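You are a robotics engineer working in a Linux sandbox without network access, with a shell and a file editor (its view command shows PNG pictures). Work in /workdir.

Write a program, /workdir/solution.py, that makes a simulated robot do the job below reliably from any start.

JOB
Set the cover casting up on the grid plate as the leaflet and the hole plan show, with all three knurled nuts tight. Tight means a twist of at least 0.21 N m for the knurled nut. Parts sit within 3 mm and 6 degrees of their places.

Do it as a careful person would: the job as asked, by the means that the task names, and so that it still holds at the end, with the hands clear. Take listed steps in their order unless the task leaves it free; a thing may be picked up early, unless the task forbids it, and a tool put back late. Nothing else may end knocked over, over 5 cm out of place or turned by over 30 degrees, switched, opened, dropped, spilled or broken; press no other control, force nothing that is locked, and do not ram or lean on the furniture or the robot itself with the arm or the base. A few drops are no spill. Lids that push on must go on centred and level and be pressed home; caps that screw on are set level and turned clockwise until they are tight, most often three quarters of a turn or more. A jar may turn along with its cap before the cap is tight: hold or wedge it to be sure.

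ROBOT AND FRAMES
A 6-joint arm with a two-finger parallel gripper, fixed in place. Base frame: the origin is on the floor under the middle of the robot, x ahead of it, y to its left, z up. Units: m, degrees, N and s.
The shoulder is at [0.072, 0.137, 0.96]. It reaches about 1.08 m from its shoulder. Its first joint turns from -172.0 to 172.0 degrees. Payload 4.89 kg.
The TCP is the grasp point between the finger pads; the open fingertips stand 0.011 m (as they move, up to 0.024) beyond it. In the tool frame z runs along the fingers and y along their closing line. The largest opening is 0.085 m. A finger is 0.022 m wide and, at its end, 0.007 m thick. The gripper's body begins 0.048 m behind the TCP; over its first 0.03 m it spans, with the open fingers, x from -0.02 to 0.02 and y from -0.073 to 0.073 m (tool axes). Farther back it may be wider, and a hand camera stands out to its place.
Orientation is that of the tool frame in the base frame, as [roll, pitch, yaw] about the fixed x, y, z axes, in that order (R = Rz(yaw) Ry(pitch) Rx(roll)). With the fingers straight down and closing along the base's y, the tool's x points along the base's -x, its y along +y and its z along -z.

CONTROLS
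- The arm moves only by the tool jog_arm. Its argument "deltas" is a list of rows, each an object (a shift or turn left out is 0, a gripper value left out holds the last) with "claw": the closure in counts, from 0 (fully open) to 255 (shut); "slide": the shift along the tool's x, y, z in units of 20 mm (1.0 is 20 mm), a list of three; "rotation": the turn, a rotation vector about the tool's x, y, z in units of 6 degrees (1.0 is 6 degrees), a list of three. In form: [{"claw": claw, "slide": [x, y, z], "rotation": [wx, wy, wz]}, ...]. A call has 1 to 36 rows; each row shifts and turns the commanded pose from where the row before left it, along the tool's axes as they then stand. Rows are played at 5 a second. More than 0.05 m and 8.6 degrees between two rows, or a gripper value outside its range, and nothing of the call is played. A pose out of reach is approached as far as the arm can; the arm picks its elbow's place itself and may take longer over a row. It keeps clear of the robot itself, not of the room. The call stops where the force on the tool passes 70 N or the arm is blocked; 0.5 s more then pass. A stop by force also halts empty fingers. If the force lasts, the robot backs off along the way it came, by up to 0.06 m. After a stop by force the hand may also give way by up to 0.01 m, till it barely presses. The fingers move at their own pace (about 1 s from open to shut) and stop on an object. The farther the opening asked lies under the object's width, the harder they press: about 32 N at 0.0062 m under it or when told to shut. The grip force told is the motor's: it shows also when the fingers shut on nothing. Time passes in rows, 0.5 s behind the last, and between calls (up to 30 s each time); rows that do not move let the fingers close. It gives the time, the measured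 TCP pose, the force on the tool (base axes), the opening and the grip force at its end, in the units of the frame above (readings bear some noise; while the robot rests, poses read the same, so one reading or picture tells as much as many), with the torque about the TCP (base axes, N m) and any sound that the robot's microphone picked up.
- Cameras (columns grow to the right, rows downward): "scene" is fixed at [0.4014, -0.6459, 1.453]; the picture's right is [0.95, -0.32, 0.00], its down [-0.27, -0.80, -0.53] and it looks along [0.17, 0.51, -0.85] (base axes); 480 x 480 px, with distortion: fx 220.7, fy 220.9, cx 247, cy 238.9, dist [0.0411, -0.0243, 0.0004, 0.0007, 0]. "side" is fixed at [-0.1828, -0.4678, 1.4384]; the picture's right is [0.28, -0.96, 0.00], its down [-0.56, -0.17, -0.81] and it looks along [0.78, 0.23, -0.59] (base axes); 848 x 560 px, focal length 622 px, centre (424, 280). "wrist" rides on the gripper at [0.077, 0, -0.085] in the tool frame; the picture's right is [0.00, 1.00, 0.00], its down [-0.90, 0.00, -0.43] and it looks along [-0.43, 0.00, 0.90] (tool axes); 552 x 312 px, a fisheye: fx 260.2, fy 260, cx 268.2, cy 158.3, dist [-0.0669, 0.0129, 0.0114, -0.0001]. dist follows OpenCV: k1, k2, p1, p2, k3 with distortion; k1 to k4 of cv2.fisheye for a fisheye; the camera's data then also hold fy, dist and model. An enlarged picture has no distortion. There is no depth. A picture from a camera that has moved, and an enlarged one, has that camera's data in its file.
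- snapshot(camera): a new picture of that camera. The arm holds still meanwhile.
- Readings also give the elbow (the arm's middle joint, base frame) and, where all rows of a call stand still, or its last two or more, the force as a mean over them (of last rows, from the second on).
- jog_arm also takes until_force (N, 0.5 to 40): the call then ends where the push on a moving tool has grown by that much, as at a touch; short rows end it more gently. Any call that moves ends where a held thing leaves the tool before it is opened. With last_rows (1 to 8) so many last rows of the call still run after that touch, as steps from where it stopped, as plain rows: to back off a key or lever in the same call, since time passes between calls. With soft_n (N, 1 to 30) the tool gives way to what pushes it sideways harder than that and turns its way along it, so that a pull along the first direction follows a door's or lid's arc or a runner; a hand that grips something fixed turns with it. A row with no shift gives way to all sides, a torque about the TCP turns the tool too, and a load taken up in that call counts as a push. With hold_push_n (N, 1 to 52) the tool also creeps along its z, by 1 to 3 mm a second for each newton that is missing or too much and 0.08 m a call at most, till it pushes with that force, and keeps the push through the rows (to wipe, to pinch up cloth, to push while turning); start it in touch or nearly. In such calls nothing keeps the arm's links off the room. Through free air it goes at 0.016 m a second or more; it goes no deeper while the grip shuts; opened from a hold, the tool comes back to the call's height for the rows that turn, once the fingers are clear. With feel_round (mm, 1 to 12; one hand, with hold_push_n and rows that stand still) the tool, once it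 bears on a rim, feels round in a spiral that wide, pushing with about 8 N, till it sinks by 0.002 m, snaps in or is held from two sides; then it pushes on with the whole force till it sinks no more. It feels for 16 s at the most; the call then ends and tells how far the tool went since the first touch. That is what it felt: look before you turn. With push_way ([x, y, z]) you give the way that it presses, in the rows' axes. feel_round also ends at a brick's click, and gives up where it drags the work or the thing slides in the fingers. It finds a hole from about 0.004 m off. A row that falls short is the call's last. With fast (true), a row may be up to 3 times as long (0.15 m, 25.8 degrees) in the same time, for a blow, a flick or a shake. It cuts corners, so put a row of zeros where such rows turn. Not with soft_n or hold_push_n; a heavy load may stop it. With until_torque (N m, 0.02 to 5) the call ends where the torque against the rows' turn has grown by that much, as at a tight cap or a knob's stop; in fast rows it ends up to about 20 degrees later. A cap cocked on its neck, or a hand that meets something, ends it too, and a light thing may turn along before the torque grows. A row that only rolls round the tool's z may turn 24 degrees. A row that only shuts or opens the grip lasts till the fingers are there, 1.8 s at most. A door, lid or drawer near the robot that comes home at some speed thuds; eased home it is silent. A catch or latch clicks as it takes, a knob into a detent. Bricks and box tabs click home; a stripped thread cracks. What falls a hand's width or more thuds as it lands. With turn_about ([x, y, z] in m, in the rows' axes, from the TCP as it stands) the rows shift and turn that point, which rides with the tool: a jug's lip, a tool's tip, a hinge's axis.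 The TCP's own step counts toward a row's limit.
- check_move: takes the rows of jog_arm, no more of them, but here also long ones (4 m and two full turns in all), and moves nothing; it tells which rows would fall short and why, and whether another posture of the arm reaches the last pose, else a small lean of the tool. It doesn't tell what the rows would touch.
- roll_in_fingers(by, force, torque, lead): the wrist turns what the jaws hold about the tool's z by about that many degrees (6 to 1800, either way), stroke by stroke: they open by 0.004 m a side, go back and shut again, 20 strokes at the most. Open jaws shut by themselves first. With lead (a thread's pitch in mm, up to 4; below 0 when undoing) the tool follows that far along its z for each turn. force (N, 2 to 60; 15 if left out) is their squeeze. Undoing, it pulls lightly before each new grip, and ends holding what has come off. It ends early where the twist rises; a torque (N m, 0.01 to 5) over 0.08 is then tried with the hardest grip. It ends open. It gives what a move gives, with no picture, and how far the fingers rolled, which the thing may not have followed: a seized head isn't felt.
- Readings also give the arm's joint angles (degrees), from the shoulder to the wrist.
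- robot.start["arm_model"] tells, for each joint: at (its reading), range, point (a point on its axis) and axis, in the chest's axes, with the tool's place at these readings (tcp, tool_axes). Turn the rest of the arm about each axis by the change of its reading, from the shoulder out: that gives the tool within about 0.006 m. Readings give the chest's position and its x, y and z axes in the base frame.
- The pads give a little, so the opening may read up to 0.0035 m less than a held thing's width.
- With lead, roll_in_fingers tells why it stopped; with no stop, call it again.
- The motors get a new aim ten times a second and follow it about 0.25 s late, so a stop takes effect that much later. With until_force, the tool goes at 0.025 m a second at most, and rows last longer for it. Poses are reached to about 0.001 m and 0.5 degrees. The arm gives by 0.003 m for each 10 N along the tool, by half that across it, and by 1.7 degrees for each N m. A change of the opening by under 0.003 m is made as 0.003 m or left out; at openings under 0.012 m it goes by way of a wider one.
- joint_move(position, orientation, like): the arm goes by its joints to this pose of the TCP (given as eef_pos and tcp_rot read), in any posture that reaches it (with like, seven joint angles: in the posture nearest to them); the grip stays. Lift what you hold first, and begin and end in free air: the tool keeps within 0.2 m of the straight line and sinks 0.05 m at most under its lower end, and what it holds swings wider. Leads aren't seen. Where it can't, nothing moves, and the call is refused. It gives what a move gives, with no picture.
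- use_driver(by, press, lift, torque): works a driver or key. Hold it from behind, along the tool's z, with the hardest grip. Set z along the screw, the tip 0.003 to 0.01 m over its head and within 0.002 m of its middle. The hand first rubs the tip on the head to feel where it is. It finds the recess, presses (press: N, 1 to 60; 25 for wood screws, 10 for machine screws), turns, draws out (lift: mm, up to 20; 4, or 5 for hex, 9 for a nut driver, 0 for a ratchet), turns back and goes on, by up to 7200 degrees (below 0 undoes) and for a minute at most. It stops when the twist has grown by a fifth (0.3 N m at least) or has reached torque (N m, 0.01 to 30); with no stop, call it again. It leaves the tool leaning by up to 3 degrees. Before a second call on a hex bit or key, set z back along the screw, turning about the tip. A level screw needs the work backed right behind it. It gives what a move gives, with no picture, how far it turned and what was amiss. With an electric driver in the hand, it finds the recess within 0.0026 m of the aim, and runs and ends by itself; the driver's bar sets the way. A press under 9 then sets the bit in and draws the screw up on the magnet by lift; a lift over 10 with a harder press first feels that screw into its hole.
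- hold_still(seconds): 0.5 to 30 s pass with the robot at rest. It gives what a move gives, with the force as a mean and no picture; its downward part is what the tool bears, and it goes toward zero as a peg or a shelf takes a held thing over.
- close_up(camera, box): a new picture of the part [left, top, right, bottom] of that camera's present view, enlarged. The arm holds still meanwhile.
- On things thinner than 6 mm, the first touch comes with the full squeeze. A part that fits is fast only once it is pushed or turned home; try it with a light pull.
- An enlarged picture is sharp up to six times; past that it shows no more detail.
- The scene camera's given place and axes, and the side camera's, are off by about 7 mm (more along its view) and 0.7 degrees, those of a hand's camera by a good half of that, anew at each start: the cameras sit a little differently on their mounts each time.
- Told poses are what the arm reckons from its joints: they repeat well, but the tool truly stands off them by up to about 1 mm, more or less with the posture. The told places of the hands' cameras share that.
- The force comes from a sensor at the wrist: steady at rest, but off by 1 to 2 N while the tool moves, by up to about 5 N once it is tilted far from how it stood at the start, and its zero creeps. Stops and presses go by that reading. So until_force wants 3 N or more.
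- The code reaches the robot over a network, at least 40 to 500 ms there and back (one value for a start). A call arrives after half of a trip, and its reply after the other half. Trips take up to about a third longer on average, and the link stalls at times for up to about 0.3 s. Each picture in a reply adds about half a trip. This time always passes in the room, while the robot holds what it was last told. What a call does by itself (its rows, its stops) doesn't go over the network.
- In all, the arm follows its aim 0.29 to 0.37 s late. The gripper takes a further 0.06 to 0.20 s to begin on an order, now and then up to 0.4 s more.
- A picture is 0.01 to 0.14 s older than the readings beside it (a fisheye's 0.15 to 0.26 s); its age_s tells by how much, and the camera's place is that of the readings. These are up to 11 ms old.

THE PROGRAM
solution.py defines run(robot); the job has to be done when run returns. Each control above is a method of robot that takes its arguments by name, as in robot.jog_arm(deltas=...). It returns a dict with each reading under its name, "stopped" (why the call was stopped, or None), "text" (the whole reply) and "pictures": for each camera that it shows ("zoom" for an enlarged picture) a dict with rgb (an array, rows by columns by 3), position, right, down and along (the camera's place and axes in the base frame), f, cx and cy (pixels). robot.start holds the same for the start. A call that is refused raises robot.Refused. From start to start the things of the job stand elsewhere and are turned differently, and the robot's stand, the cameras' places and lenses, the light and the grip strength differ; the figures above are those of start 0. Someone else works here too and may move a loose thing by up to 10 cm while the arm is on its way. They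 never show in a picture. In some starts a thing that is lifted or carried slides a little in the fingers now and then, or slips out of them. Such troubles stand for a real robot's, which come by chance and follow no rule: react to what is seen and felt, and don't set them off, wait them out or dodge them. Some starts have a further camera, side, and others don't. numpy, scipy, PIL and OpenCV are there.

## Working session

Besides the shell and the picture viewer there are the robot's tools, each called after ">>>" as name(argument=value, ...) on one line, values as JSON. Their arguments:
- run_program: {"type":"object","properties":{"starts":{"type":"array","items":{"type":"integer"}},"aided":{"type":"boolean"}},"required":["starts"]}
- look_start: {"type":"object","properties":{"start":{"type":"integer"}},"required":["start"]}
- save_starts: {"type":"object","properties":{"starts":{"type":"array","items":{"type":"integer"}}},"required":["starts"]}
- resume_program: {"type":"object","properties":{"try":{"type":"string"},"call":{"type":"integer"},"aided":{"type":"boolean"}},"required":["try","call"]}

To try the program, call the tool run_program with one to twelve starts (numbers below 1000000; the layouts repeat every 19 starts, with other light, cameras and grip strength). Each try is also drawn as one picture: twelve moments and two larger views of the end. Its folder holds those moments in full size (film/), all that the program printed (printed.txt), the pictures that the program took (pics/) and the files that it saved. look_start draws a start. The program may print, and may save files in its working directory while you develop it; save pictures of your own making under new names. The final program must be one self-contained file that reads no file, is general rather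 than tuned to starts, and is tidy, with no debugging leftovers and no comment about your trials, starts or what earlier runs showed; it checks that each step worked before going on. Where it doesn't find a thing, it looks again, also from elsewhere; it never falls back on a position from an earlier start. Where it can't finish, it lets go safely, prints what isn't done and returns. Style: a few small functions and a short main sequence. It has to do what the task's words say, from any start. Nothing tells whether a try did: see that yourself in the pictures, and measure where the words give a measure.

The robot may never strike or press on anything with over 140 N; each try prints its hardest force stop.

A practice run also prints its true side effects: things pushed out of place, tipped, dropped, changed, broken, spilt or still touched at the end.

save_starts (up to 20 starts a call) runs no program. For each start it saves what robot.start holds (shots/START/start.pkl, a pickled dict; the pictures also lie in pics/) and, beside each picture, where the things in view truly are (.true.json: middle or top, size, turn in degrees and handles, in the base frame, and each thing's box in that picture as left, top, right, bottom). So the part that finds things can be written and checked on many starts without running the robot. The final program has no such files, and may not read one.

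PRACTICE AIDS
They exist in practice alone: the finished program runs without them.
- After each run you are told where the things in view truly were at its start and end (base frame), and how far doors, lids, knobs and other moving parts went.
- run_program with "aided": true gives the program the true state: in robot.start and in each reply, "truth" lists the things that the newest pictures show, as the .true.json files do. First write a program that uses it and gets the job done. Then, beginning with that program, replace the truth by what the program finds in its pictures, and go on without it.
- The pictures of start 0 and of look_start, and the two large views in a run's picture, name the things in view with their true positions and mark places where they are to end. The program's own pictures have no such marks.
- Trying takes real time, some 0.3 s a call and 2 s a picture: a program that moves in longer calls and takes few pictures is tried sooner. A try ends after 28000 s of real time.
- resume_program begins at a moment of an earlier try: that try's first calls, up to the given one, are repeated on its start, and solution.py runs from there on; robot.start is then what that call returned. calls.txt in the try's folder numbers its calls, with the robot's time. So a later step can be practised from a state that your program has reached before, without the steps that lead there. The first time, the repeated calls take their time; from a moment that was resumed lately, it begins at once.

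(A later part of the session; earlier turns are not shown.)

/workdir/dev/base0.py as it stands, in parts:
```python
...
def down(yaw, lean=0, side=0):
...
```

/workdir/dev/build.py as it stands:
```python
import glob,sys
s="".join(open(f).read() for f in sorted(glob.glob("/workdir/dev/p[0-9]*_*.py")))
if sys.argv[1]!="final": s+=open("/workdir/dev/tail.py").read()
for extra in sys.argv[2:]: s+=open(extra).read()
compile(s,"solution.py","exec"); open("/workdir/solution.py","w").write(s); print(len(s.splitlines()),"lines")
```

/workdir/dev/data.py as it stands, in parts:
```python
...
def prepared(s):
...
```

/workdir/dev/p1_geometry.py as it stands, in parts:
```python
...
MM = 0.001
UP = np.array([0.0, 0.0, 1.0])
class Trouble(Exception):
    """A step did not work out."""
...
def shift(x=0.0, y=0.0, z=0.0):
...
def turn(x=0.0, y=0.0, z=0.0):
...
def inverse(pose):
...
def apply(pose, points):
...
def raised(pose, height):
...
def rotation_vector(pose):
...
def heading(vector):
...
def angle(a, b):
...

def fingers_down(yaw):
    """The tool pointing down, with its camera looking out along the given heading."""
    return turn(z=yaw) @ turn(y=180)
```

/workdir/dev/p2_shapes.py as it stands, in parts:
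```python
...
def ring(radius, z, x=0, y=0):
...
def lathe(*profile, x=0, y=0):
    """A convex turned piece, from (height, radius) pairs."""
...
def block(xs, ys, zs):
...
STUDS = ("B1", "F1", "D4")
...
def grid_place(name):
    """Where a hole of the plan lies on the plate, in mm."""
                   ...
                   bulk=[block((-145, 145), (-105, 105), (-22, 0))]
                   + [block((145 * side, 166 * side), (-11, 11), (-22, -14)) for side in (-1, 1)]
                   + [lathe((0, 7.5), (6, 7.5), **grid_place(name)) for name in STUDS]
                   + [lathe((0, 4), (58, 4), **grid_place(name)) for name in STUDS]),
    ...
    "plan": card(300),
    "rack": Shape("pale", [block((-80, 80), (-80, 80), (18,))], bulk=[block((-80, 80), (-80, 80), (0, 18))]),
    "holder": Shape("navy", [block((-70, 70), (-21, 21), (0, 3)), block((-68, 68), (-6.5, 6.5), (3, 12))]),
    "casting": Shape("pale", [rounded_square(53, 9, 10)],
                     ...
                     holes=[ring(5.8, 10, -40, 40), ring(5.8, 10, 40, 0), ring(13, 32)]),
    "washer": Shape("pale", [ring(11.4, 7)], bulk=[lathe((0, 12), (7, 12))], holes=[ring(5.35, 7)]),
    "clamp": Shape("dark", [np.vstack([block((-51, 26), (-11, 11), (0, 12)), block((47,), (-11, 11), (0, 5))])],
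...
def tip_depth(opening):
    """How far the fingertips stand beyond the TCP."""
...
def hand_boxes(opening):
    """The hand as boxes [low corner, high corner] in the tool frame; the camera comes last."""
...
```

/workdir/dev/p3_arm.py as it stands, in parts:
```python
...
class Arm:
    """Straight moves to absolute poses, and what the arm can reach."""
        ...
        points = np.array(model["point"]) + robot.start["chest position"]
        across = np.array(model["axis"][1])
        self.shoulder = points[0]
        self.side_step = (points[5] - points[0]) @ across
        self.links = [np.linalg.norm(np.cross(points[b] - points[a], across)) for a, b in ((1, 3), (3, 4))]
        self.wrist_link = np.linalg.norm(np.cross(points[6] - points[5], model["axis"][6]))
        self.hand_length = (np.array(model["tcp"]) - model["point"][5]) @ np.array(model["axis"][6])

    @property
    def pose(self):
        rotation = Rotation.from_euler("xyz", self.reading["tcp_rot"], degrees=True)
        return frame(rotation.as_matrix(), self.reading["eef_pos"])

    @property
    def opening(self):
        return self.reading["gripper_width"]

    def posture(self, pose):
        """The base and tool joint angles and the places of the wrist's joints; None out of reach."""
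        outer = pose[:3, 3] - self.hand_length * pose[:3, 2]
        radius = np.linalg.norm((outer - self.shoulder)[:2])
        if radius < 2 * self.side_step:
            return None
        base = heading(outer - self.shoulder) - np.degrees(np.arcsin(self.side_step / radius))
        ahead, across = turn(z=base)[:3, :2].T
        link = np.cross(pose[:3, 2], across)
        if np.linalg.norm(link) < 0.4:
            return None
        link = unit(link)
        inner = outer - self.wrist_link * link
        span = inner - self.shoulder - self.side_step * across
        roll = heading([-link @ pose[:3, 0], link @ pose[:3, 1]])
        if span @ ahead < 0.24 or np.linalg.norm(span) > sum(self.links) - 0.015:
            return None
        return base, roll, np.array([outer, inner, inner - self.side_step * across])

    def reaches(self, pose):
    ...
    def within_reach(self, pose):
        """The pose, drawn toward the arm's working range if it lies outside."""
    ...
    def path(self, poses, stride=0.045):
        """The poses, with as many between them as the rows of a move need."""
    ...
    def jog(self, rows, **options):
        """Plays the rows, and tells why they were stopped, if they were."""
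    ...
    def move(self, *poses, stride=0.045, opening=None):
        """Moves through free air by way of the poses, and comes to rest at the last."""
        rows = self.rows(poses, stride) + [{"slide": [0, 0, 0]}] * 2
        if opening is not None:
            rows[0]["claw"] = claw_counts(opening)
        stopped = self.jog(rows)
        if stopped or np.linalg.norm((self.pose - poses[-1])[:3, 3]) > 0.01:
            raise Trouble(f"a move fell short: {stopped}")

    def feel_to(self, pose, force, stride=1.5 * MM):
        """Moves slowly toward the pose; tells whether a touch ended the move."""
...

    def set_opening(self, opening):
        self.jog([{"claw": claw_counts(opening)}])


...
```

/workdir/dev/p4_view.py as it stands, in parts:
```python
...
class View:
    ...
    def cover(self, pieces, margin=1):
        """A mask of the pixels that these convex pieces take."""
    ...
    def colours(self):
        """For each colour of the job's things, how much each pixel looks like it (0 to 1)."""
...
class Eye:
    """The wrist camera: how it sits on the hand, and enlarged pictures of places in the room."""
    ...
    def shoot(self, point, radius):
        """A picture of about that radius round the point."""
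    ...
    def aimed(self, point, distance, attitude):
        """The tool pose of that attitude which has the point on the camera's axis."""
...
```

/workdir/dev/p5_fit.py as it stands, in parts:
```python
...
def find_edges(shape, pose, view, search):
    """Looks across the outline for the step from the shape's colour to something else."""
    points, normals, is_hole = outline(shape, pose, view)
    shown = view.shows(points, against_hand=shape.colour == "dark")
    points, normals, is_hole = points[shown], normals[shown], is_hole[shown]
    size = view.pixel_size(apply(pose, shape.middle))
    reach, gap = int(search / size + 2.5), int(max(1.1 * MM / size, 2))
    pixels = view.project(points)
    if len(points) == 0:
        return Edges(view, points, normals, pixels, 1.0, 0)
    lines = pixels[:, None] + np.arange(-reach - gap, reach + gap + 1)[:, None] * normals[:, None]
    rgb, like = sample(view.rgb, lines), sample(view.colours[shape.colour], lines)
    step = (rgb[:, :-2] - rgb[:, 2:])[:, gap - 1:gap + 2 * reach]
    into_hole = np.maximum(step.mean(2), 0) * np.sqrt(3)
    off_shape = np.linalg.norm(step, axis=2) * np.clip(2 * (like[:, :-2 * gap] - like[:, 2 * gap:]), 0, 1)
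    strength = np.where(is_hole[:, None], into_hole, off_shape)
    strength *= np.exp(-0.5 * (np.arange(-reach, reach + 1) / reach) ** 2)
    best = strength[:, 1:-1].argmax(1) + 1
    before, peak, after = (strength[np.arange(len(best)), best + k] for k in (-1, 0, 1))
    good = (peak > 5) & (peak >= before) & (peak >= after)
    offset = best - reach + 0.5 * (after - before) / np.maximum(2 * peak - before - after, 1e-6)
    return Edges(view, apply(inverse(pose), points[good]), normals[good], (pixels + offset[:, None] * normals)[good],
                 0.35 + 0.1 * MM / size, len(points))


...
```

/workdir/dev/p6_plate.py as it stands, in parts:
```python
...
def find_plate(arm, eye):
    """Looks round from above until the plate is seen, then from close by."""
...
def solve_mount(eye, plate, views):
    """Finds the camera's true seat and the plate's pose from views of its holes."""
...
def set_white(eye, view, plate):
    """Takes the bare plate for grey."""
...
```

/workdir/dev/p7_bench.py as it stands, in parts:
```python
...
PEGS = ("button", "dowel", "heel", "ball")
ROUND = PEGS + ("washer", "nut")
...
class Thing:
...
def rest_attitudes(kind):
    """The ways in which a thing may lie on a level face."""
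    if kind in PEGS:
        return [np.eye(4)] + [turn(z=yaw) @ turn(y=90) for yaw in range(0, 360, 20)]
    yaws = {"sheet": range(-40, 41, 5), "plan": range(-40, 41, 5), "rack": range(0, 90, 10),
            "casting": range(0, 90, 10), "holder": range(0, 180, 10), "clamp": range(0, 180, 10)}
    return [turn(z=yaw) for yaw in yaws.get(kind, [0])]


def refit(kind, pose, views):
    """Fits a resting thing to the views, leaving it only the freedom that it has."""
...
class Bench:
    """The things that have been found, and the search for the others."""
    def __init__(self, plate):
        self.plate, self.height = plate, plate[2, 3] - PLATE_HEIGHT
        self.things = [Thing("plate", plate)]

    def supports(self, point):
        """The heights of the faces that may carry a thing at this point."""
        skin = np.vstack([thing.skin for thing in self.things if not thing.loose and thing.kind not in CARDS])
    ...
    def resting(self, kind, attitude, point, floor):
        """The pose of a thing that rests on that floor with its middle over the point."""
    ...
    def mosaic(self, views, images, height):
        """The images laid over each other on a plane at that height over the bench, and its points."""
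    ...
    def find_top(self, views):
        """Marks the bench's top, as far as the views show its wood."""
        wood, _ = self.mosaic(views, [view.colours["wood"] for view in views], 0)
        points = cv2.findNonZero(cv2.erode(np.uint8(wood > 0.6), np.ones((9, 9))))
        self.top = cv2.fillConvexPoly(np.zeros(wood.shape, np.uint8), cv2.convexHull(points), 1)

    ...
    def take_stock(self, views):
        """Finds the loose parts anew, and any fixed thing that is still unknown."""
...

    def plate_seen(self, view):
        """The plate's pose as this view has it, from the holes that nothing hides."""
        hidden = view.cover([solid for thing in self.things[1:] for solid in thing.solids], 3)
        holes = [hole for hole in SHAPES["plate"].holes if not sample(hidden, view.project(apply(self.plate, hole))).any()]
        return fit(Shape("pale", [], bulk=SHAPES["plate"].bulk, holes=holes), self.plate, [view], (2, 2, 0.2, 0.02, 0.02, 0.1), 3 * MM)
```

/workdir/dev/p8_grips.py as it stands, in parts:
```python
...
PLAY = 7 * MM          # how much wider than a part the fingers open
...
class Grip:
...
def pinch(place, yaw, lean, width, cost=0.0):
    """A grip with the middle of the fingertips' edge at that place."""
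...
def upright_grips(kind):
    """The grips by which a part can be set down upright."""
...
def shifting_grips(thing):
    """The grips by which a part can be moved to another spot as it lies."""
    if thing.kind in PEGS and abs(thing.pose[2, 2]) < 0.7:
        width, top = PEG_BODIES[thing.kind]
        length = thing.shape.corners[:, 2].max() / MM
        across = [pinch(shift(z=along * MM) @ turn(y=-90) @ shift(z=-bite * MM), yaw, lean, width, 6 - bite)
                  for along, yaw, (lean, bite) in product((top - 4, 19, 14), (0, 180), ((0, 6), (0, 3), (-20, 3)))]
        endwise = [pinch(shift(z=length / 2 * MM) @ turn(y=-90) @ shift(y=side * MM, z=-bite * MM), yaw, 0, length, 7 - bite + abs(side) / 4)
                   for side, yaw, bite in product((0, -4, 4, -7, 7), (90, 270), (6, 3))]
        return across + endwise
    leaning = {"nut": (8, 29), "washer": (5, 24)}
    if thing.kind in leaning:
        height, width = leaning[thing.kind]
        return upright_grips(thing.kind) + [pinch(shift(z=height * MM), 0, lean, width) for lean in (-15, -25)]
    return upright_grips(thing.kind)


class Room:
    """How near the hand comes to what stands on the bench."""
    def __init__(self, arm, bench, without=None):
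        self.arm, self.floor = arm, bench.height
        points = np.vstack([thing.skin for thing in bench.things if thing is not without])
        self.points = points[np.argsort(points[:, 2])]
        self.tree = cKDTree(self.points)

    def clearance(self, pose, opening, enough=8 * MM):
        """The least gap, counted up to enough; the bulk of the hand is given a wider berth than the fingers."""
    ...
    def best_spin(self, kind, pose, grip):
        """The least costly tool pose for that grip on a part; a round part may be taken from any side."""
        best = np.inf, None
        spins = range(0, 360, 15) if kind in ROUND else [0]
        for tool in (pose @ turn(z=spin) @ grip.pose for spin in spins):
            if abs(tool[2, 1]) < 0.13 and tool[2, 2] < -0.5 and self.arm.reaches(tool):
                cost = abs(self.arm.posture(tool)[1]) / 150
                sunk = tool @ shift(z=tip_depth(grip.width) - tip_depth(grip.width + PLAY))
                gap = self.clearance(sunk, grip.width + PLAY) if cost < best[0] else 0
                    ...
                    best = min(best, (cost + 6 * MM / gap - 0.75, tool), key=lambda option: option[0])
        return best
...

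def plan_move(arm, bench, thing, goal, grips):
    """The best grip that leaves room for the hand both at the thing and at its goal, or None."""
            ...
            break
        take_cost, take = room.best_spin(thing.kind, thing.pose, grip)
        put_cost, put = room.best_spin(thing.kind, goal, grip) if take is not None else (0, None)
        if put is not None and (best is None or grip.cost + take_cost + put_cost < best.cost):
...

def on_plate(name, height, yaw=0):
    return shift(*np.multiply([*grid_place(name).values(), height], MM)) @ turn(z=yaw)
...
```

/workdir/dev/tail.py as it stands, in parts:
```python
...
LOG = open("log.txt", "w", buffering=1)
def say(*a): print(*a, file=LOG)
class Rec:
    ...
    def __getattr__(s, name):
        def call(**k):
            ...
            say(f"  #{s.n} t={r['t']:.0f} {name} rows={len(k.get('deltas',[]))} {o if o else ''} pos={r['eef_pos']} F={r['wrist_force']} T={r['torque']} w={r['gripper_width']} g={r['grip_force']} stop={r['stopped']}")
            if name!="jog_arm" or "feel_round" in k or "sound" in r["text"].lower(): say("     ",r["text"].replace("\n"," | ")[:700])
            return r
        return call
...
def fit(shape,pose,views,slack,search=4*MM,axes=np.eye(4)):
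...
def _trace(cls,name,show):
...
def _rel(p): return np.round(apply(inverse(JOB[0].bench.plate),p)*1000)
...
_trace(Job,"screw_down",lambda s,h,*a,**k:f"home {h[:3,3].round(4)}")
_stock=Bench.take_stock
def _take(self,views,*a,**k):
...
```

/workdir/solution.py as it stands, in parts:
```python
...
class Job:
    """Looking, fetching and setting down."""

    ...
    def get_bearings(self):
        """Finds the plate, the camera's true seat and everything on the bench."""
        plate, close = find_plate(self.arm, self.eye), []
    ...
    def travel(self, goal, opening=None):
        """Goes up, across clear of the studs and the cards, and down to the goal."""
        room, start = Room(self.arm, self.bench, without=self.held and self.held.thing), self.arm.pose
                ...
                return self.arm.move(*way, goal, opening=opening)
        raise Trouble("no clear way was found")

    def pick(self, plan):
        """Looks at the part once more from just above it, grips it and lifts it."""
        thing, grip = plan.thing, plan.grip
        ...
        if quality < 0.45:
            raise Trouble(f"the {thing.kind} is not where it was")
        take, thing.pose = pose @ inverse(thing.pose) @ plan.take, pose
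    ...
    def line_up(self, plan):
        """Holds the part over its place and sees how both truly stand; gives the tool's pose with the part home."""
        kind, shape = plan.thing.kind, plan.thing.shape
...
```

View /workdir/v/a.png

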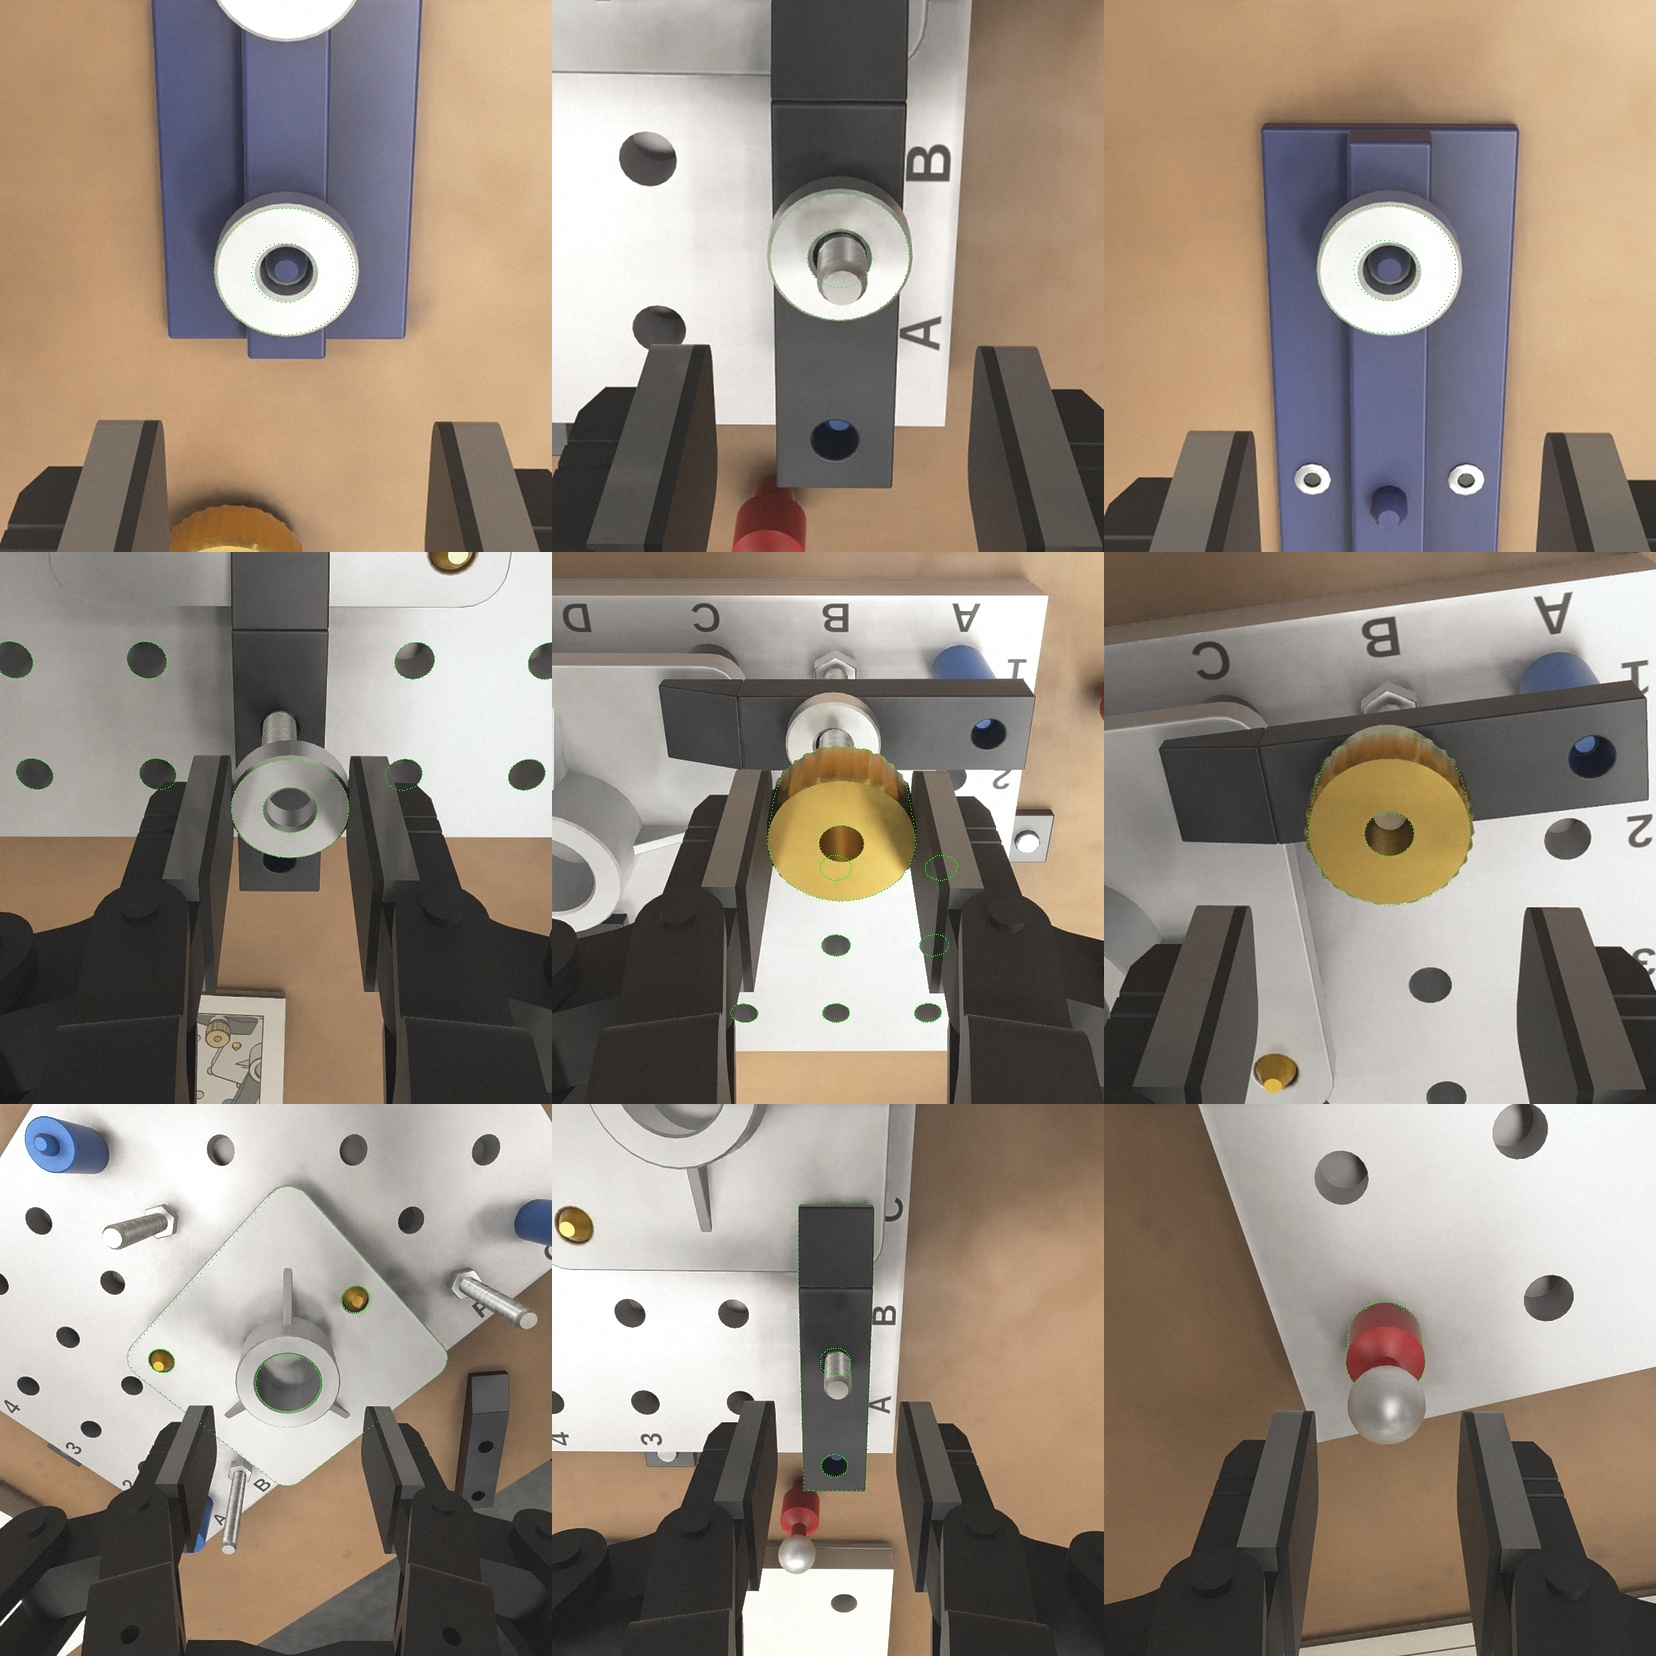

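```bash
cd /workdir/dev; python3 - <<'EOF'
p='/workdir/dev/p2_shapes.py'; s=open(p).read()
s=s.replace('''[block((-80, 80), (-80, 80), (18,))], bulk=[block((-80, 80), (-80, 80), (0, 18))]''','''[block((-80, 80), (-85, 85), (18,))], bulk=[block((-80, 80), (-85, 85), (0, 18))]''')
s=s.replace('''block((-70, 70), (-21, 21), (0, 3)), block((-68, 68), (-6.5, 6.5), (3, 12))]),''','''block((-70, 70), (-22, 22), (0, 3)), block((-68, 68), (-7, 7), (3, 12))]),''')
s=s.replace('''                   + [block((145 * side, 166 * side), (-11, 11), (-22, -14)) for side in (-1, 1)]
''','''                   + [block((145 * side, 166 * side), (-11, 11), (-22, -17)) for side in (-1, 1)]
                   + [lathe((-17, 5), (-14, 5), x=156 * side) for side in (-1, 1)]
''')
s=s.replace("[ring(11.4, 7)]","[ring(11.7, 7)]").replace("ring(5.35, 7)","ring(5.25, 7)")
open(p,'w').write(s)

p='/workdir/dev/p5_fit.py'; s=open(p).read()
s=s.replace('''    off_shape = np.linalg.norm(step, axis=2) * np.clip(2 * (like[:, :-2 * gap] - like[:, 2 * gap:]), 0, 1)
''','''    trust = np.clip(2 * (like[:, :-2 * gap] - like[:, 2 * gap:]), 0.4 * like[:, :-2 * gap] * (shape.colour == "pale"), 1)
    off_shape = np.linalg.norm(step, axis=2) * trust
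''')
open(p,'w').write(s)

p='/workdir/dev/p7_bench.py'; s=open(p).read()
s=s.replace('''"rack": range(0, 90, 10),''','''"rack": range(0, 180, 10),''')
s=s.replace('''        wood, _ = self.mosaic(views, [view.colours["wood"] for view in views], 0)
''','''        wood, self.grid = self.mosaic(views, [view.colours["wood"] for view in views], 0)
''')
s=s.replace('''    def plate_seen(self, view):
        """The plate's pose as this view has it, from the holes that nothing hides."""
        hidden = view.cover([solid for thing in self.things[1:] for solid in thing.solids], 3)''','''    def loose(self, kind=None):
        return [thing for thing in self.things if thing.loose and kind in (None, thing.kind)]

    def open_spots(self, thing):
        """Poses for a thing, lying as it does, on the roomiest parts of the bench."""
        inland = cv2.distanceTransform(np.pad(self.top, 1), cv2.DIST_L2, 5)[1:-1:5, 1:-1:5].ravel() * 2 * MM
        points = self.grid[::5, ::5].reshape(-1, 3)
        others = np.vstack([other.skin for other in self.things if other is not thing])
        room = np.minimum(cKDTree(others[:, :2]).query(points[:, :2])[0], inland - 0.01)
        worth = np.minimum(room, thing.shape.radius + 0.04) - 0.03 * np.linalg.norm(points - self.plate[:3, 3], axis=1)
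        level = turn(y=90) if thing.lying else np.eye(4)
        for _ in range(4):
            best = worth.argmax()
            if room[best] > thing.shape.radius + 0.005:
                yaws = [0] if thing.kind in ROUND and not thing.lying else (270, 90, 240, 300, 60, 120, 0, 180, 210, 330, 30, 150)
                yield from (self.resting(thing.kind, turn(z=yaw) @ level, points[best], self.height) for yaw in yaws)
            worth[np.linalg.norm(points - points[best], axis=1) < 0.1] = -1

    def plate_seen(self, view, held=None):
        """The plate's pose as this view has it, from the holes that nothing hides."""
        hidden = view.cover([solid for thing in self.things[1:] for solid in thing.solids], 3)''').replace("def plate_seen(self, view, held=None)","def plate_seen(self, view)")
s=s.replace('''    @property
    def solids(self):
        return [apply(self.pose''','''    @property
    def lying(self):
        return abs(self.pose[2, 2]) < 0.7

    @property
    def solids(self):
        return [apply(self.pose''')
open(p,'w').write(s)

p='/workdir/dev/p8_grips.py'; s=open(p).read()
s=s.replace("    if thing.kind in PEGS and abs(thing.pose[2, 2]) < 0.7:","    if thing.lying:")
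a=s.index("        endwise = "); b=s.index("        return across + endwise")
s=s[:a]+'''        endwise = [pinch(shift(z=length / 2 * MM) @ turn(y=-90) @ shift(y=side * MM, z=-bite * MM) @ turn(y=tilt),
                         yaw, 0, length, 7 - bite + (abs(side) + abs(tilt)) / 4)
                   for side, yaw, (bite, tilt) in product((0, -4, 4), (90, 270), ((6, 0), (3, 0), (3, -6), (3, 6)))]
'''+s[b:]
s=s.replace("abs(tool[2, 1]) < 0.13","abs(tool[2, 1]) < 0.2")
s=s.replace('''        self.arm, self.floor = arm, bench.height
''','''        self.arm, self.floor, self.failures = arm, bench.height, bench.failures
''')
s=s.replace('''                cost = abs(self.arm.posture(tool)[1]) / 150
''','''                cost = abs(self.arm.posture(tool)[1]) / 150 + 3 * sum(alike(tool, failed, 0.01, 25) for failed in self.failures)
''')
open(p,'w').write(s)
p='/workdir/dev/p7_bench.py'; s=open(p).read()
s=s.replace('''        self.things = [Thing("plate", plate)]
''','''        self.things = [Thing("plate", plate)]
        self.failures = []   # tool poses at which something went wrong
        self.top = self.grid = None
''')
open(p,'w').write(s)
p='/workdir/dev/p1_geometry.py'; s=open(p).read()
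s=s.replace('''def fingers_down(yaw):''','''def alike(a, b, distance, degrees):
    return np.linalg.norm((a - b)[:3, 3]) < distance and np.linalg.norm(rotation_vector(inverse(a) @ b)) < degrees


def fingers_down(yaw):''')
open(p,'w').write(s)
p='/workdir/dev/p3_arm.py'; s=open(p).read()
s=s.replace('''np.linalg.norm((self.pose - poses[-1])[:3, 3]) > 0.01:
            raise Trouble(f"a move fell short: {stopped}")''','''not alike(self.pose, poses[-1], 0.015, 4):
            raise Trouble(stopped or "a move fell short")''')
s=s.replace('''    def posture(self, pose):''','''    @property
    def gripping(self):
        return self.reading["grip_force"] > 5 and self.opening > 0.008

    def posture(self, pose):''')
open(p,'w').write(s)
EOF
cat >> p8_grips.py <<'EOF'
EOF
python3 - <<'EOF'
p='/workdir/dev/p8_grips.py'; s=open(p).read()
a=s.index("def on_plate(")
s=s[:a]+'''def plan_shift(arm, bench, thing, serves=lambda pose: True):
    """A plan to move a thing to an open spot that serves, or None."""
    room = Room(arm, bench, without=thing)
    grips = [grip for grip in shifting_grips(thing) if room.best_spin(thing.kind, thing.pose, grip)[1] is not None]
    for spot in bench.open_spots(thing) if grips else []:
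        plan = plan_move(arm, bench, thing, spot, grips)
        if plan and serves(spot):
            return plan
    return None


def plan_room(arm, bench, kind, goal):
    """For a part that no grip brings to its goal: a plan to lay it down handily, or to move a neighbour away."""
    for wanted in bench.loose(kind):
        plan = plan_shift(arm, bench, wanted, lambda spot: plan_move(arm, bench, wanted, goal, upright_grips(kind), spot))
        if plan:
            return plan
    places = [thing.middle for thing in bench.loose(kind)] + [goal[:3, 3]]
    gaps = {thing: cKDTree(thing.skin).query(places)[0].min() for thing in bench.loose() if thing.kind != kind}
    plans = (plan_shift(arm, bench, thing) for thing in sorted(gaps, key=gaps.get) if gaps[thing] < 0.06)
    return next(filter(None, plans), None)
'''
s=s.replace('''def plan_move(arm, bench, thing, goal, grips):''','''def plan_move(arm, bench, thing, goal, grips, origin=None):''')
s=s.replace('''room.best_spin(thing.kind, thing.pose, grip)
        put_cost''','''room.best_spin(thing.kind, thing.pose if origin is None else origin, grip)
        put_cost''')
open(p,'w').write(s)
EOF
cat > p9_job.py <<'EOF'


# ---------------------------------------------------------------- the job

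# The set-up sheet's steps: the part, its hole, and its height (mm) and turn on the plate.
STEPS = ([("button", name, -12, 0) for name in ("C1", "E1", "D3")]
         + [("dowel", name, -12, 0) for name in ("C3", "E2")]
         + [("heel", name, -12, 0) for name in ("A1", "G1", "D5")]
         + [("casting", "D2", 20, 0)]
         + [("clamp", name, 30, yaw) for name, yaw in zip(STUDS, (0, 180, -90))]
         + [("washer", name, 42, 0) for name in STUDS]
         + [("nut", name, 49, 0) for name in STUDS]
         + [("ball", "G5", -12, 0)])
# How far above its seat a part first meets its hole, pin or stud.
ENTRY = {"casting": 15 * MM, "clamp": 28 * MM, "washer": 16 * MM, "nut": 9 * MM, **dict.fromkeys(PEGS, 12 * MM)}
NUT_TORQUE, NUT_LEAD = 0.35, 1.25
ATTEMPTS = 7


class Job:
    """Looking, fetching and setting down."""

    def __init__(self, robot):
        self.arm = Arm(robot)
        self.eye = Eye(self.arm)
        self.bench = None
        self.held = self.in_hand = None   # the thing in the fingers, and its pose in the tool's frame
        self.off_centre = []              # how far along the closing line the camera saw held things

    # ---- looking

    def get_bearings(self):
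        """Finds the plate, the camera's true seat and everything on the bench."""
        plate, close = find_plate(self.arm, self.eye), []
        for yaw, lean in ((80, 0), (0, 20), (-80, 0)):
            self.arm.move(self.eye.aimed(plate[:3, 3], 0.26, fingers_down(heading(plate[:3, 1]) + yaw) @ turn(y=lean)))
            close.append(self.eye.shoot(plate[:3, 3], 0.13))
        set_white(self.eye, close[1], plate)
        self.bench = Bench(solve_mount(self.eye, plate, close))
        wide = self.overview()
        self.bench = Bench(solve_mount(self.eye, self.bench.plate, close + wide[1:-1]))
        self.bench.take_stock(wide)

    def overview(self, attempt=0):
        """Pictures of the whole bench from a row of places high above it; each attempt has its own row."""
        plate, views = self.bench.plate, []
        way = np.sign(apply(inverse(plate), self.arm.pose[:3, 3])[0]) or 1
        for x in way * np.linspace(0.42, -0.42, 5 + attempt % 3):
            self.travel(self.arm.within_reach(plate @ shift(x, 0.06 * (attempt % 2) - 0.013, 0.29) @ fingers_down(90)), 0.085)
            views.append(self.eye.shoot(apply(plate, [x, -0.03, 0]), 0.27))
        return views

    def look_at(self, thing):
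        return self.eye.shoot(thing.middle, thing.shape.radius + 0.035)

    def confirm(self, thing):
        """Fits a resting thing anew from where the hand is; tells whether it is still in its place."""
        view = self.look_at(thing)
        _, rough = match(thing.shape, thing.pose, [view], [view.colours[thing.shape.colour]], 2 * MM, 8)
        pose, quality = refit(thing.kind, thing.pose, [view])
        if quality < 0.5 or not alike(rough, pose, 6 * MM, 10):
            return False
        thing.pose = pose
        return True

    def is_home(self, thing):
        """Looks whether a part sits at its place; from other sides too, if the first look leaves doubt."""
        for yaw in (None, -50, 50):
            if yaw is not None:
                attitude = fingers_down(heading(self.bench.plate[:3, 1]) + yaw)
                self.travel(self.arm.within_reach(self.eye.aimed(thing.middle, 0.24, attitude)))
            pose, quality = refit(thing.kind, thing.pose, [self.look_at(thing)])
            if quality > 0.45 and alike(pose, thing.pose, 2.2 * MM, 4):
                return True
        return False

    # ---- moving

    def travel(self, goal, opening=None):
        """Goes up, across clear of the studs and the cards, and down to the goal."""
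        plate, room = self.bench.plate, Room(self.arm, self.bench, without=self.held)
        load = apply(self.in_hand, self.held.shape.corners) if self.held else [[0, 0, 0.025]]
        for lift, draw in ((0.075, 0.0), (0.075, 0.07), (0.13, 0.12), (0.22, 0.15)):
            ends = [raised(pose, max(plate[2, 3] + lift - apply(pose, load)[:, 2].min(), 0)) for pose in (self.arm.pose, goal)]
            drawn = [shift(*-np.clip(apply(inverse(plate), pose[:3, 3])[1] + 0.05, 0, draw) * plate[:3, 1]) @ pose for pose in ends]
            way = [ends[0], *(drawn if draw else []), ends[1]]
            if all(room.clearance(pose, max(opening or 0, self.arm.opening)) > 0.5 * MM
                   and room.tree.query(apply(pose, load))[0].min() > 5 * MM for pose in self.arm.path(way, 0.02)[1:]):
                self.arm.move(*way, opening=opening)
                if not alike(self.arm.pose, goal, 5 * MM, 2):
                    self.arm.move(goal)
                return
        raise Trouble("no clear way was found")

    def pick(self, plan):
        """Looks at the part once more from just above it, grips it and lifts it."""
        thing, grip, planned = plan.thing, plan.grip, plan.thing.pose
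        self.travel(raised(plan.take, 0.07), grip.width + PLAY)
        if not self.confirm(thing):
            raise Trouble(f"the {thing.kind} is not where it was")
        take = thing.pose @ inverse(planned) @ plan.take @ shift(y=-np.median(self.off_centre or [0]))
        self.arm.move(raised(take, 0.045))
        if not self.arm.feel_to(take, 5, stride=4 * MM):
            self.arm.set_opening(0)
        if not (self.arm.gripping and -4.5 * MM < self.arm.opening - grip.width < 2 * MM):
            self.bench.failures.append(take)
            raise Trouble(f"the fingers did not get round the {thing.kind}")
        self.held, self.in_hand = thing, inverse(grip.pose)
        self.arm.move(raised(self.arm.pose, 0.03), stride=0.01)

    def see_load(self):
        """Finds how the part now sits in the fingers, and gives the picture."""
        hand, shape = self.arm.pose, self.held.shape
        view = self.eye.shoot(apply(hand @ self.in_hand, [0, 0, 0]), shape.radius + 0.04)
        slack = (2, 0.7, 2, 0.5, 3, 0.1 if self.held.kind in ROUND else 1)
        pose, quality = fit(shape, hand @ self.in_hand, [view], slack, axes=hand)
        if quality < 0.4 or not self.arm.gripping:
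            raise Trouble(f"the {self.held.kind} is not in the fingers as it was")
        self.held.pose, self.in_hand = pose, inverse(hand) @ pose
        return view

    def line_up(self, plan):
        """Holds the part over its place and sees how both truly stand; gives the tool's pose with the part home."""
        kind, gripped = self.held.kind, inverse(plan.grip.pose)
        self.travel(raised(plan.put, ENTRY[kind] + (0.022 if kind in PEGS else 0.014)))
        plate, _ = self.bench.plate_seen(self.see_load())
        self.off_centre.append(apply(self.in_hand, self.held.shape.middle)[1] - apply(gripped, self.held.shape.middle)[1])
        return plate @ inverse(self.bench.plate) @ plan.put @ gripped @ inverse(self.in_hand)

    def seat(self, home, entry):
        """Lowers the part home, feeling round for the hole if it lands on a rim; tells whether it got there."""
        self.arm.move(raised(home, entry + 4 * MM))
        self.arm.feel_to(raised(home, -2.5 * MM), 8)
        if self.arm.pose[2, 3] - home[2, 3] > 3.5 * MM and self.arm.gripping:
            self.arm.jog([{"slide": [0, 0, 0]}] * 5, hold_push_n=10, feel_round=4, push_way=(-self.arm.pose[2, :3]).tolist())
        return self.arm.pose[2, 3] - home[2, 3] < 3.5 * MM

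    def screw_down(self, home, entry):
        """Sets a nut on its stud and turns it until it is tight; tells whether it is."""
        self.arm.move(raised(home, entry + 4 * MM))
        self.arm.feel_to(home, 4, stride=1 * MM)
        for _ in range(5):
            stopped = self.arm.roll(by=1800, force=20, torque=NUT_TORQUE, lead=NUT_LEAD)
            if stopped:
                return "torque asked" in stopped
        return False

    def let_go(self, width):
        self.arm.set_opening(max(width + PLAY, self.arm.opening))
        self.held = None
        self.arm.move(raised(self.arm.pose, 0.05), stride=0.015)

    def put_down(self, tool):
        """Lowers the held part until the bench bears it."""
        self.travel(raised(tool, 0.02))
        self.arm.feel_to(raised(tool, -4 * MM), 4)
        self.held.pose = tool @ self.in_hand
        self.let_go(self.arm.opening + 2 * MM)

    def put_home(self, plan):
        """Sets the held part in its place, lets go and checks that it sits there."""
        thing = self.held
        for _ in range(3):
            if (self.screw_down if thing.kind == "nut" else self.seat)(self.line_up(plan), ENTRY[thing.kind]):
                break
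            if not self.arm.gripping:
                raise Trouble(f"the {thing.kind} left the fingers")
        else:
            self.bench.failures.append(plan.put)
            raise Trouble(f"the {thing.kind} does not go home")
        self.let_go(plan.grip.width)
        thing.pose = plan.put @ inverse(plan.grip.pose)
        if not self.is_home(thing):
            raise Trouble(f"the {thing.kind} does not sit in its place")
        thing.loose = False

    def free_hand(self):
        """Lays down whatever the hand holds on an open spot, and rises."""
        if self.held and self.arm.gripping:
            self.arm.move(raised(self.arm.pose, 0.035), stride=0.01)
            room, grip = Room(self.arm, self.bench, without=self.held), Grip(inverse(self.in_hand), self.arm.opening, 0)
            tools = (room.best_spin(self.held.kind, spot, grip)[1] for spot in self.bench.open_spots(self.held))
            tool = next((tool for tool in tools if tool is not None), None)
            if tool is not None:
                return self.put_down(tool)
        self.let_go(self.arm.opening if self.arm.gripping else 0)

    def fetch(self, kind, goal):
        """Picks up the handiest part of a kind, first moving it or its neighbours if no grip would serve."""
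        for _ in range(4):
            if not self.bench.loose(kind):
                raise Trouble(f"no {kind} was found")
            plans = (plan_move(self.arm, self.bench, thing, goal, upright_grips(kind)) for thing in self.bench.loose(kind))
            direct = min(filter(None, plans), key=lambda plan: plan.cost, default=None)
            plan = direct or plan_room(self.arm, self.bench, kind, goal)
            if plan is None:
                break
            self.pick(plan)
            if direct:
                return plan
            self.put_down(plan.put)
        raise Trouble(f"there is no room to grip the {kind}")

    def install(self, kind, name, height, yaw):
        """Does one step of the sheet, starting over with a new look round whenever something goes wrong."""
        goal = self.bench.plate @ shift(*np.multiply([*grid_place(name).values(), height], MM)) @ turn(z=yaw)
        for attempt in range(ATTEMPTS):
            try:
                if attempt:
                    self.free_hand()
                    self.bench.take_stock(self.overview(attempt))
                return self.put_home(self.fetch(kind, goal))
            except Trouble as trouble:
                print(f"{kind} for {name}: {trouble}")
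        raise Trouble(f"the {kind} could not be set at {name}")


def run(robot):
    job, to_do = Job(robot), list(STEPS)
    try:
        job.get_bearings()
        while to_do:
            job.install(*to_do[0])
            to_do.pop(0)
        print("The casting is set up and its three nuts are tight.")
    except Trouble as trouble:
        print(f"Stopped: {trouble}. Not done:", ", ".join(f"{kind} at {name}" for kind, name, *_ in to_do))
        job.free_hand()
    job.arm.move(job.arm.within_reach(raised(job.arm.pose, 0.12)))
EOF
python3 - <<'EOF'
p='/workdir/dev/p3_arm.py'; s=open(p).read()
s=s.replace('''    def set_opening(self, opening):''','''    def roll(self, **options):
        self.reading = self.robot.roll_in_fingers(**options)
        return self.reading["stopped"]

    def set_opening(self, opening):''')
open(p,'w').write(s)
p='/workdir/dev/tail.py'; s=open(p).read()
s=s.replace('''_stock=Bench''','''_trace(Job,"put_down",lambda s,h,*a,**k:f"at {_rel(h[:3,3])}")
_trace(Job,"free_hand",lambda s,*a,**k:"")
_trace(Job,"install",lambda s,*a,**k:f"======== {a}")
_print=print
def print(*a,**k):
    _print(*a,**k)
    if "file" not in k: _print("PRINT",*a,file=LOG)
_match=match
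def match(shape,pose,views,images,cell,span):
    sc,p=_match(shape,pose,views,images,cell,span)
    if len(views)==1: say(f"  match {sc:.2f} d={((p-pose)[:2,3]*1000).round()}")
    return sc,p
_stock=Bench''')
s=s.replace('''say("     ",r["text"].replace("\\n"," | ")[:700])''','''say("     ",[l for l in r["text"].split("\\n") if l.split(":")[0] not in ("t","eef_pos","tcp_rot","wrist_force","mean force","torque","gripper_width","grip_force","joint angles","elbow","chest position","chest axes")])''')
open(p,'w').write(s)
EOF
rm /tmp/bench*.pkl; cat > t_plan.py <<'EOF'
import sys,time,os
exec(open("/workdir/dev/data.py").read())
def surveyed(s):
    arm,eye,plate,views=prepared(s); b=Bench(plate); b.find_top(views); f=f"/tmp/bench{s}.pkl"
    if os.path.exists(f): b.things=[Thing(*t) for t in pickle.load(open(f,"rb"))]
    else:
        b.take_stock(views)
        pickle.dump([(t.kind,t.pose,t.loose) for t in b.things],open(f,"wb"))
    return arm,eye,b,views
if __name__=="__main__":
  for s in [int(a) for a in sys.argv[1:]]:
    arm,eye,b,views=surveyed(s); out=[]; t0=time.time()
    rel=lambda p:np.round(apply(inverse(b.plate),p)*1000)
    for kind,name,h,yaw in STEPS:
        goal=b.plate@shift(*np.multiply([*grid_place(name).values(), h], MM)) @ turn(z=yaw)
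        for _ in range(4):
            plans=[p for p in (plan_move(arm,b,t,goal,upright_grips(kind)) for t in b.loose(kind)) if p]
            if plans:
                p=min(plans,key=lambda p:p.cost); t=p.thing
                if p.cost>3.5: out.append(f"{kind}:{p.cost:.1f}/{angle(p.take[:3,2],-UP):.0f}")
                break
            p=plan_room(arm,b,kind,goal)
            if p is None: out.append(f"**{kind} NONE**"); t=b.loose(kind)[0]; break
            f=rel(p.thing.middle); p.thing.pose=p.put@inverse(p.grip.pose)
            out.append(f"[shift {p.thing.kind} {f}->{rel(p.thing.middle)} axis {heading((inverse(b.plate)@p.thing.pose)[:3,2]):.0f} w{p.grip.width*1000:.0f} cost {p.cost:.1f}]")
        t.pose,t.loose=goal,False
    print(s,len(b.things),f"{time.time()-t0:.0f}s"," ".join(out))
EOF
export OMP_NUM_THREADS=1 OPENBLAS_NUM_THREADS=1; (python3 t_plan.py 1 3 0 > /tmp/a.txt 2>&1 &  python3 t_plan.py 8 13 15 > /tmp/b.txt 2>&1; wait); cat /tmp/a.txt /tmp/b.txt
```

```text
1 24 15s [shift heel [-292.   93.  -14.]->[210.  90. -12.] axis -90 w18 cost 4.9] heel:6.2/45
3 24 16s [shift button [-156.   59.  -13.]->[-130.  170.  -12.] axis -120 w32 cost 5.1] button:5.9/35 dowel:4.4/12 clamp:3.5/0 clamp:4.4/0
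0 24 14s dowel:4.2/35
8 24 11s button:5.7/56 **ball NONE**
13 24 17s [shift nut [456.  44. -13.]->[  0. 170. -13.] axis -105 w29 cost 1.6]
15 24 22s [shift heel [-180. -102.  -13.]->[190. 150. -13.] axis -90 w18 cost 3.6] heel:4.8/35
```

```bash
cd /workdir/dev; cat > t_8.py <<'EOF'
exec(open("/workdir/dev/t_plan.py").read().split('if __name__')[0])
arm,eye,b,views=surveyed(8)
t=b.loose("ball")[0]; b.things=[x for x in b.things if not x.loose or x is t]
print(np.round(inverse(b.plate)@t.pose,3))
room=Room(arm,b,t)
for g in shifting_grips(t):
    if g.width<0.03: continue
    tool=t.pose@g.pose; sunk=tool@shift(z=tip_depth(g.width)-tip_depth(g.width+PLAY))
    local=apply(inverse(sunk),room.points); res=[]
    for i,(lo,hi) in enumerate(hand_boxes(g.width+PLAY)):
        d=np.linalg.norm(np.maximum(np.maximum(lo-local,local-hi),0),axis=1); res.append((round(d.min()*1000,1),i,np.round(apply(inverse(b.plate),room.points[d.argmin()])*1000)))
    print(round(g.cost,1),arm.reaches(tool),round(room.clearance(sunk,g.width+PLAY)*1000,1),min(res,key=lambda r:r[0]))
EOF
python3 t_8.py
```

```text
[[ 0.008  0.995 -0.095 -0.153]
 [ 0.047 -0.095 -0.994 -0.005]
 [-0.999  0.003 -0.047 -0.011]
 [ 0.     0.     0.     1.   ]]
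1.0 True 0.0 (np.float64(0.0), 0, array([-161.,   -0.,  -16.]))
4.0 True 0.0 (np.float64(0.0), 0, array([-145.,    2.,   -9.]))
5.5 True 0.0 (np.float64(0.0), 0, array([-163.,    6.,  -17.]))
5.5 True 0.0 (np.float64(0.0), 0, array([-145.,    2.,   -9.]))
1.0 True 0.0 (np.float64(0.0), 4, array([-161.,   -0.,  -16.]))
4.0 True 0.0 (np.float64(0.0), 4, array([-145.,    2.,   -9.]))
5.5 True 0.0 (np.float64(0.0), 4, array([-163.,    6.,  -17.]))
5.5 True 0.0 (np.float64(0.0), 4, array([-145.,    2.,   -9.]))
2.0 True 0.0 (np.float64(0.0), 0, array([-161.,   -0.,  -16.]))
5.0 True 0.2 (np.float64(0.2), 0, array([-154.,   -1.,  -14.]))
6.5 True 0.0 (np.float64(0.0), 0, array([-163.,    6.,  -17.]))
6.5 True 0.4 (np.float64(0.4), 0, array([-145.,    2.,   -9.]))
2.0 True 0.0 (np.float64(0.0), 4, array([-161.,   -0.,  -16.]))
5.0 True 0.2 (np.float64(0.2), 4, array([-154.,   -1.,  -14.]))
6.5 True 0.0 (np.float64(0.0), 4, array([-163.,    6.,  -17.]))
6.5 True 0.4 (np.float64(0.4), 4, array([-145.,    2.,   -9.]))
2.0 True 0.0 (np.float64(0.0), 0, array([-159.,    4.,  -15.]))
5.0 True 0.0 (np.float64(0.0), 0, array([-145.,    2.,   -9.]))
6.5 True 0.0 (np.float64(0.0), 0, array([-159.,    4.,  -17.]))
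6.5 True 0.0 (np.float64(0.0), 0, array([-145.,    2.,   -9.]))
2.0 True 0.0 (np.float64(0.0), 0, array([-145.,  -63.,  -14.]))
5.0 True 0.0 (np.float64(0.0), 0, array([-145.,  -63.,  -14.]))
6.5 True 0.0 (np.float64(0.0), 0, array([-145.,  -63.,   -9.]))
6.5 True 0.0 (np.float64(0.0), 0, array([-145.,  -65.,  -20.]))
```

```bash
cd /workdir/dev; sed -i 's/product((0, -4, 4), (90, 270)/product((0, -4, 4, -6.5, 6.5), (90, 270)/' p8_grips.py; python3 t_plan.py 8; python3 build.py dev; cat > rep.py <<'EOF'
import sys,glob,re
for d in sorted(glob.glob(f"/workdir/runs/{sys.argv[1]}_start*"),key=lambda p:int(p.split("start")[1])):
    L=open(d+"/log.txt").read().split("\n"); t=[re.search(r" t=(\d+)",l) for l in L]; t=[int(m.group(1)) for m in t if m]
    last=None; ev=[]
    for l in L:
        m=re.match(r"  #(\d+)",l)
        if m: last=m.group(1)
        if l.startswith("PRINT"): ev.append(f"#{last} {l[6:150]}")
        if l.startswith("put_down"): ev.append(f"#{last} {l}")
        if "feel_round" in l and m: ev.append(f"#{last} FEEL")
        if "Error" in l: ev.append(l)
        m2=re.match(r"  fit #(\d+) (\w+) q=([\d.]+) d=\[(.*?)\] r=\[(.*?)\]",l)
        if m2:
            dd=[float(x) for x in m2.group(4).split()]; rr=[float(x) for x in m2.group(5).split()]
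            if (float(m2.group(3))<0.55 and m2.group(2)!="plate") or max(map(abs,dd))>3 or max(map(abs,rr))>5: ev.append(f"fit#{m2.group(1)} {m2.group(2)} q{m2.group(3)} {dd} {rr}")
    print(d.split("/")[-1],f"t={t[-1]}"); [print("    ",e) for e in ev]
EOF
```

```text
8 24 19s button:5.7/56 [shift ball [-156.  -31.  -12.]->[220. -60. -13.] axis -90 w53 cost 15.8] ball:5.7/35
1293 lines
```

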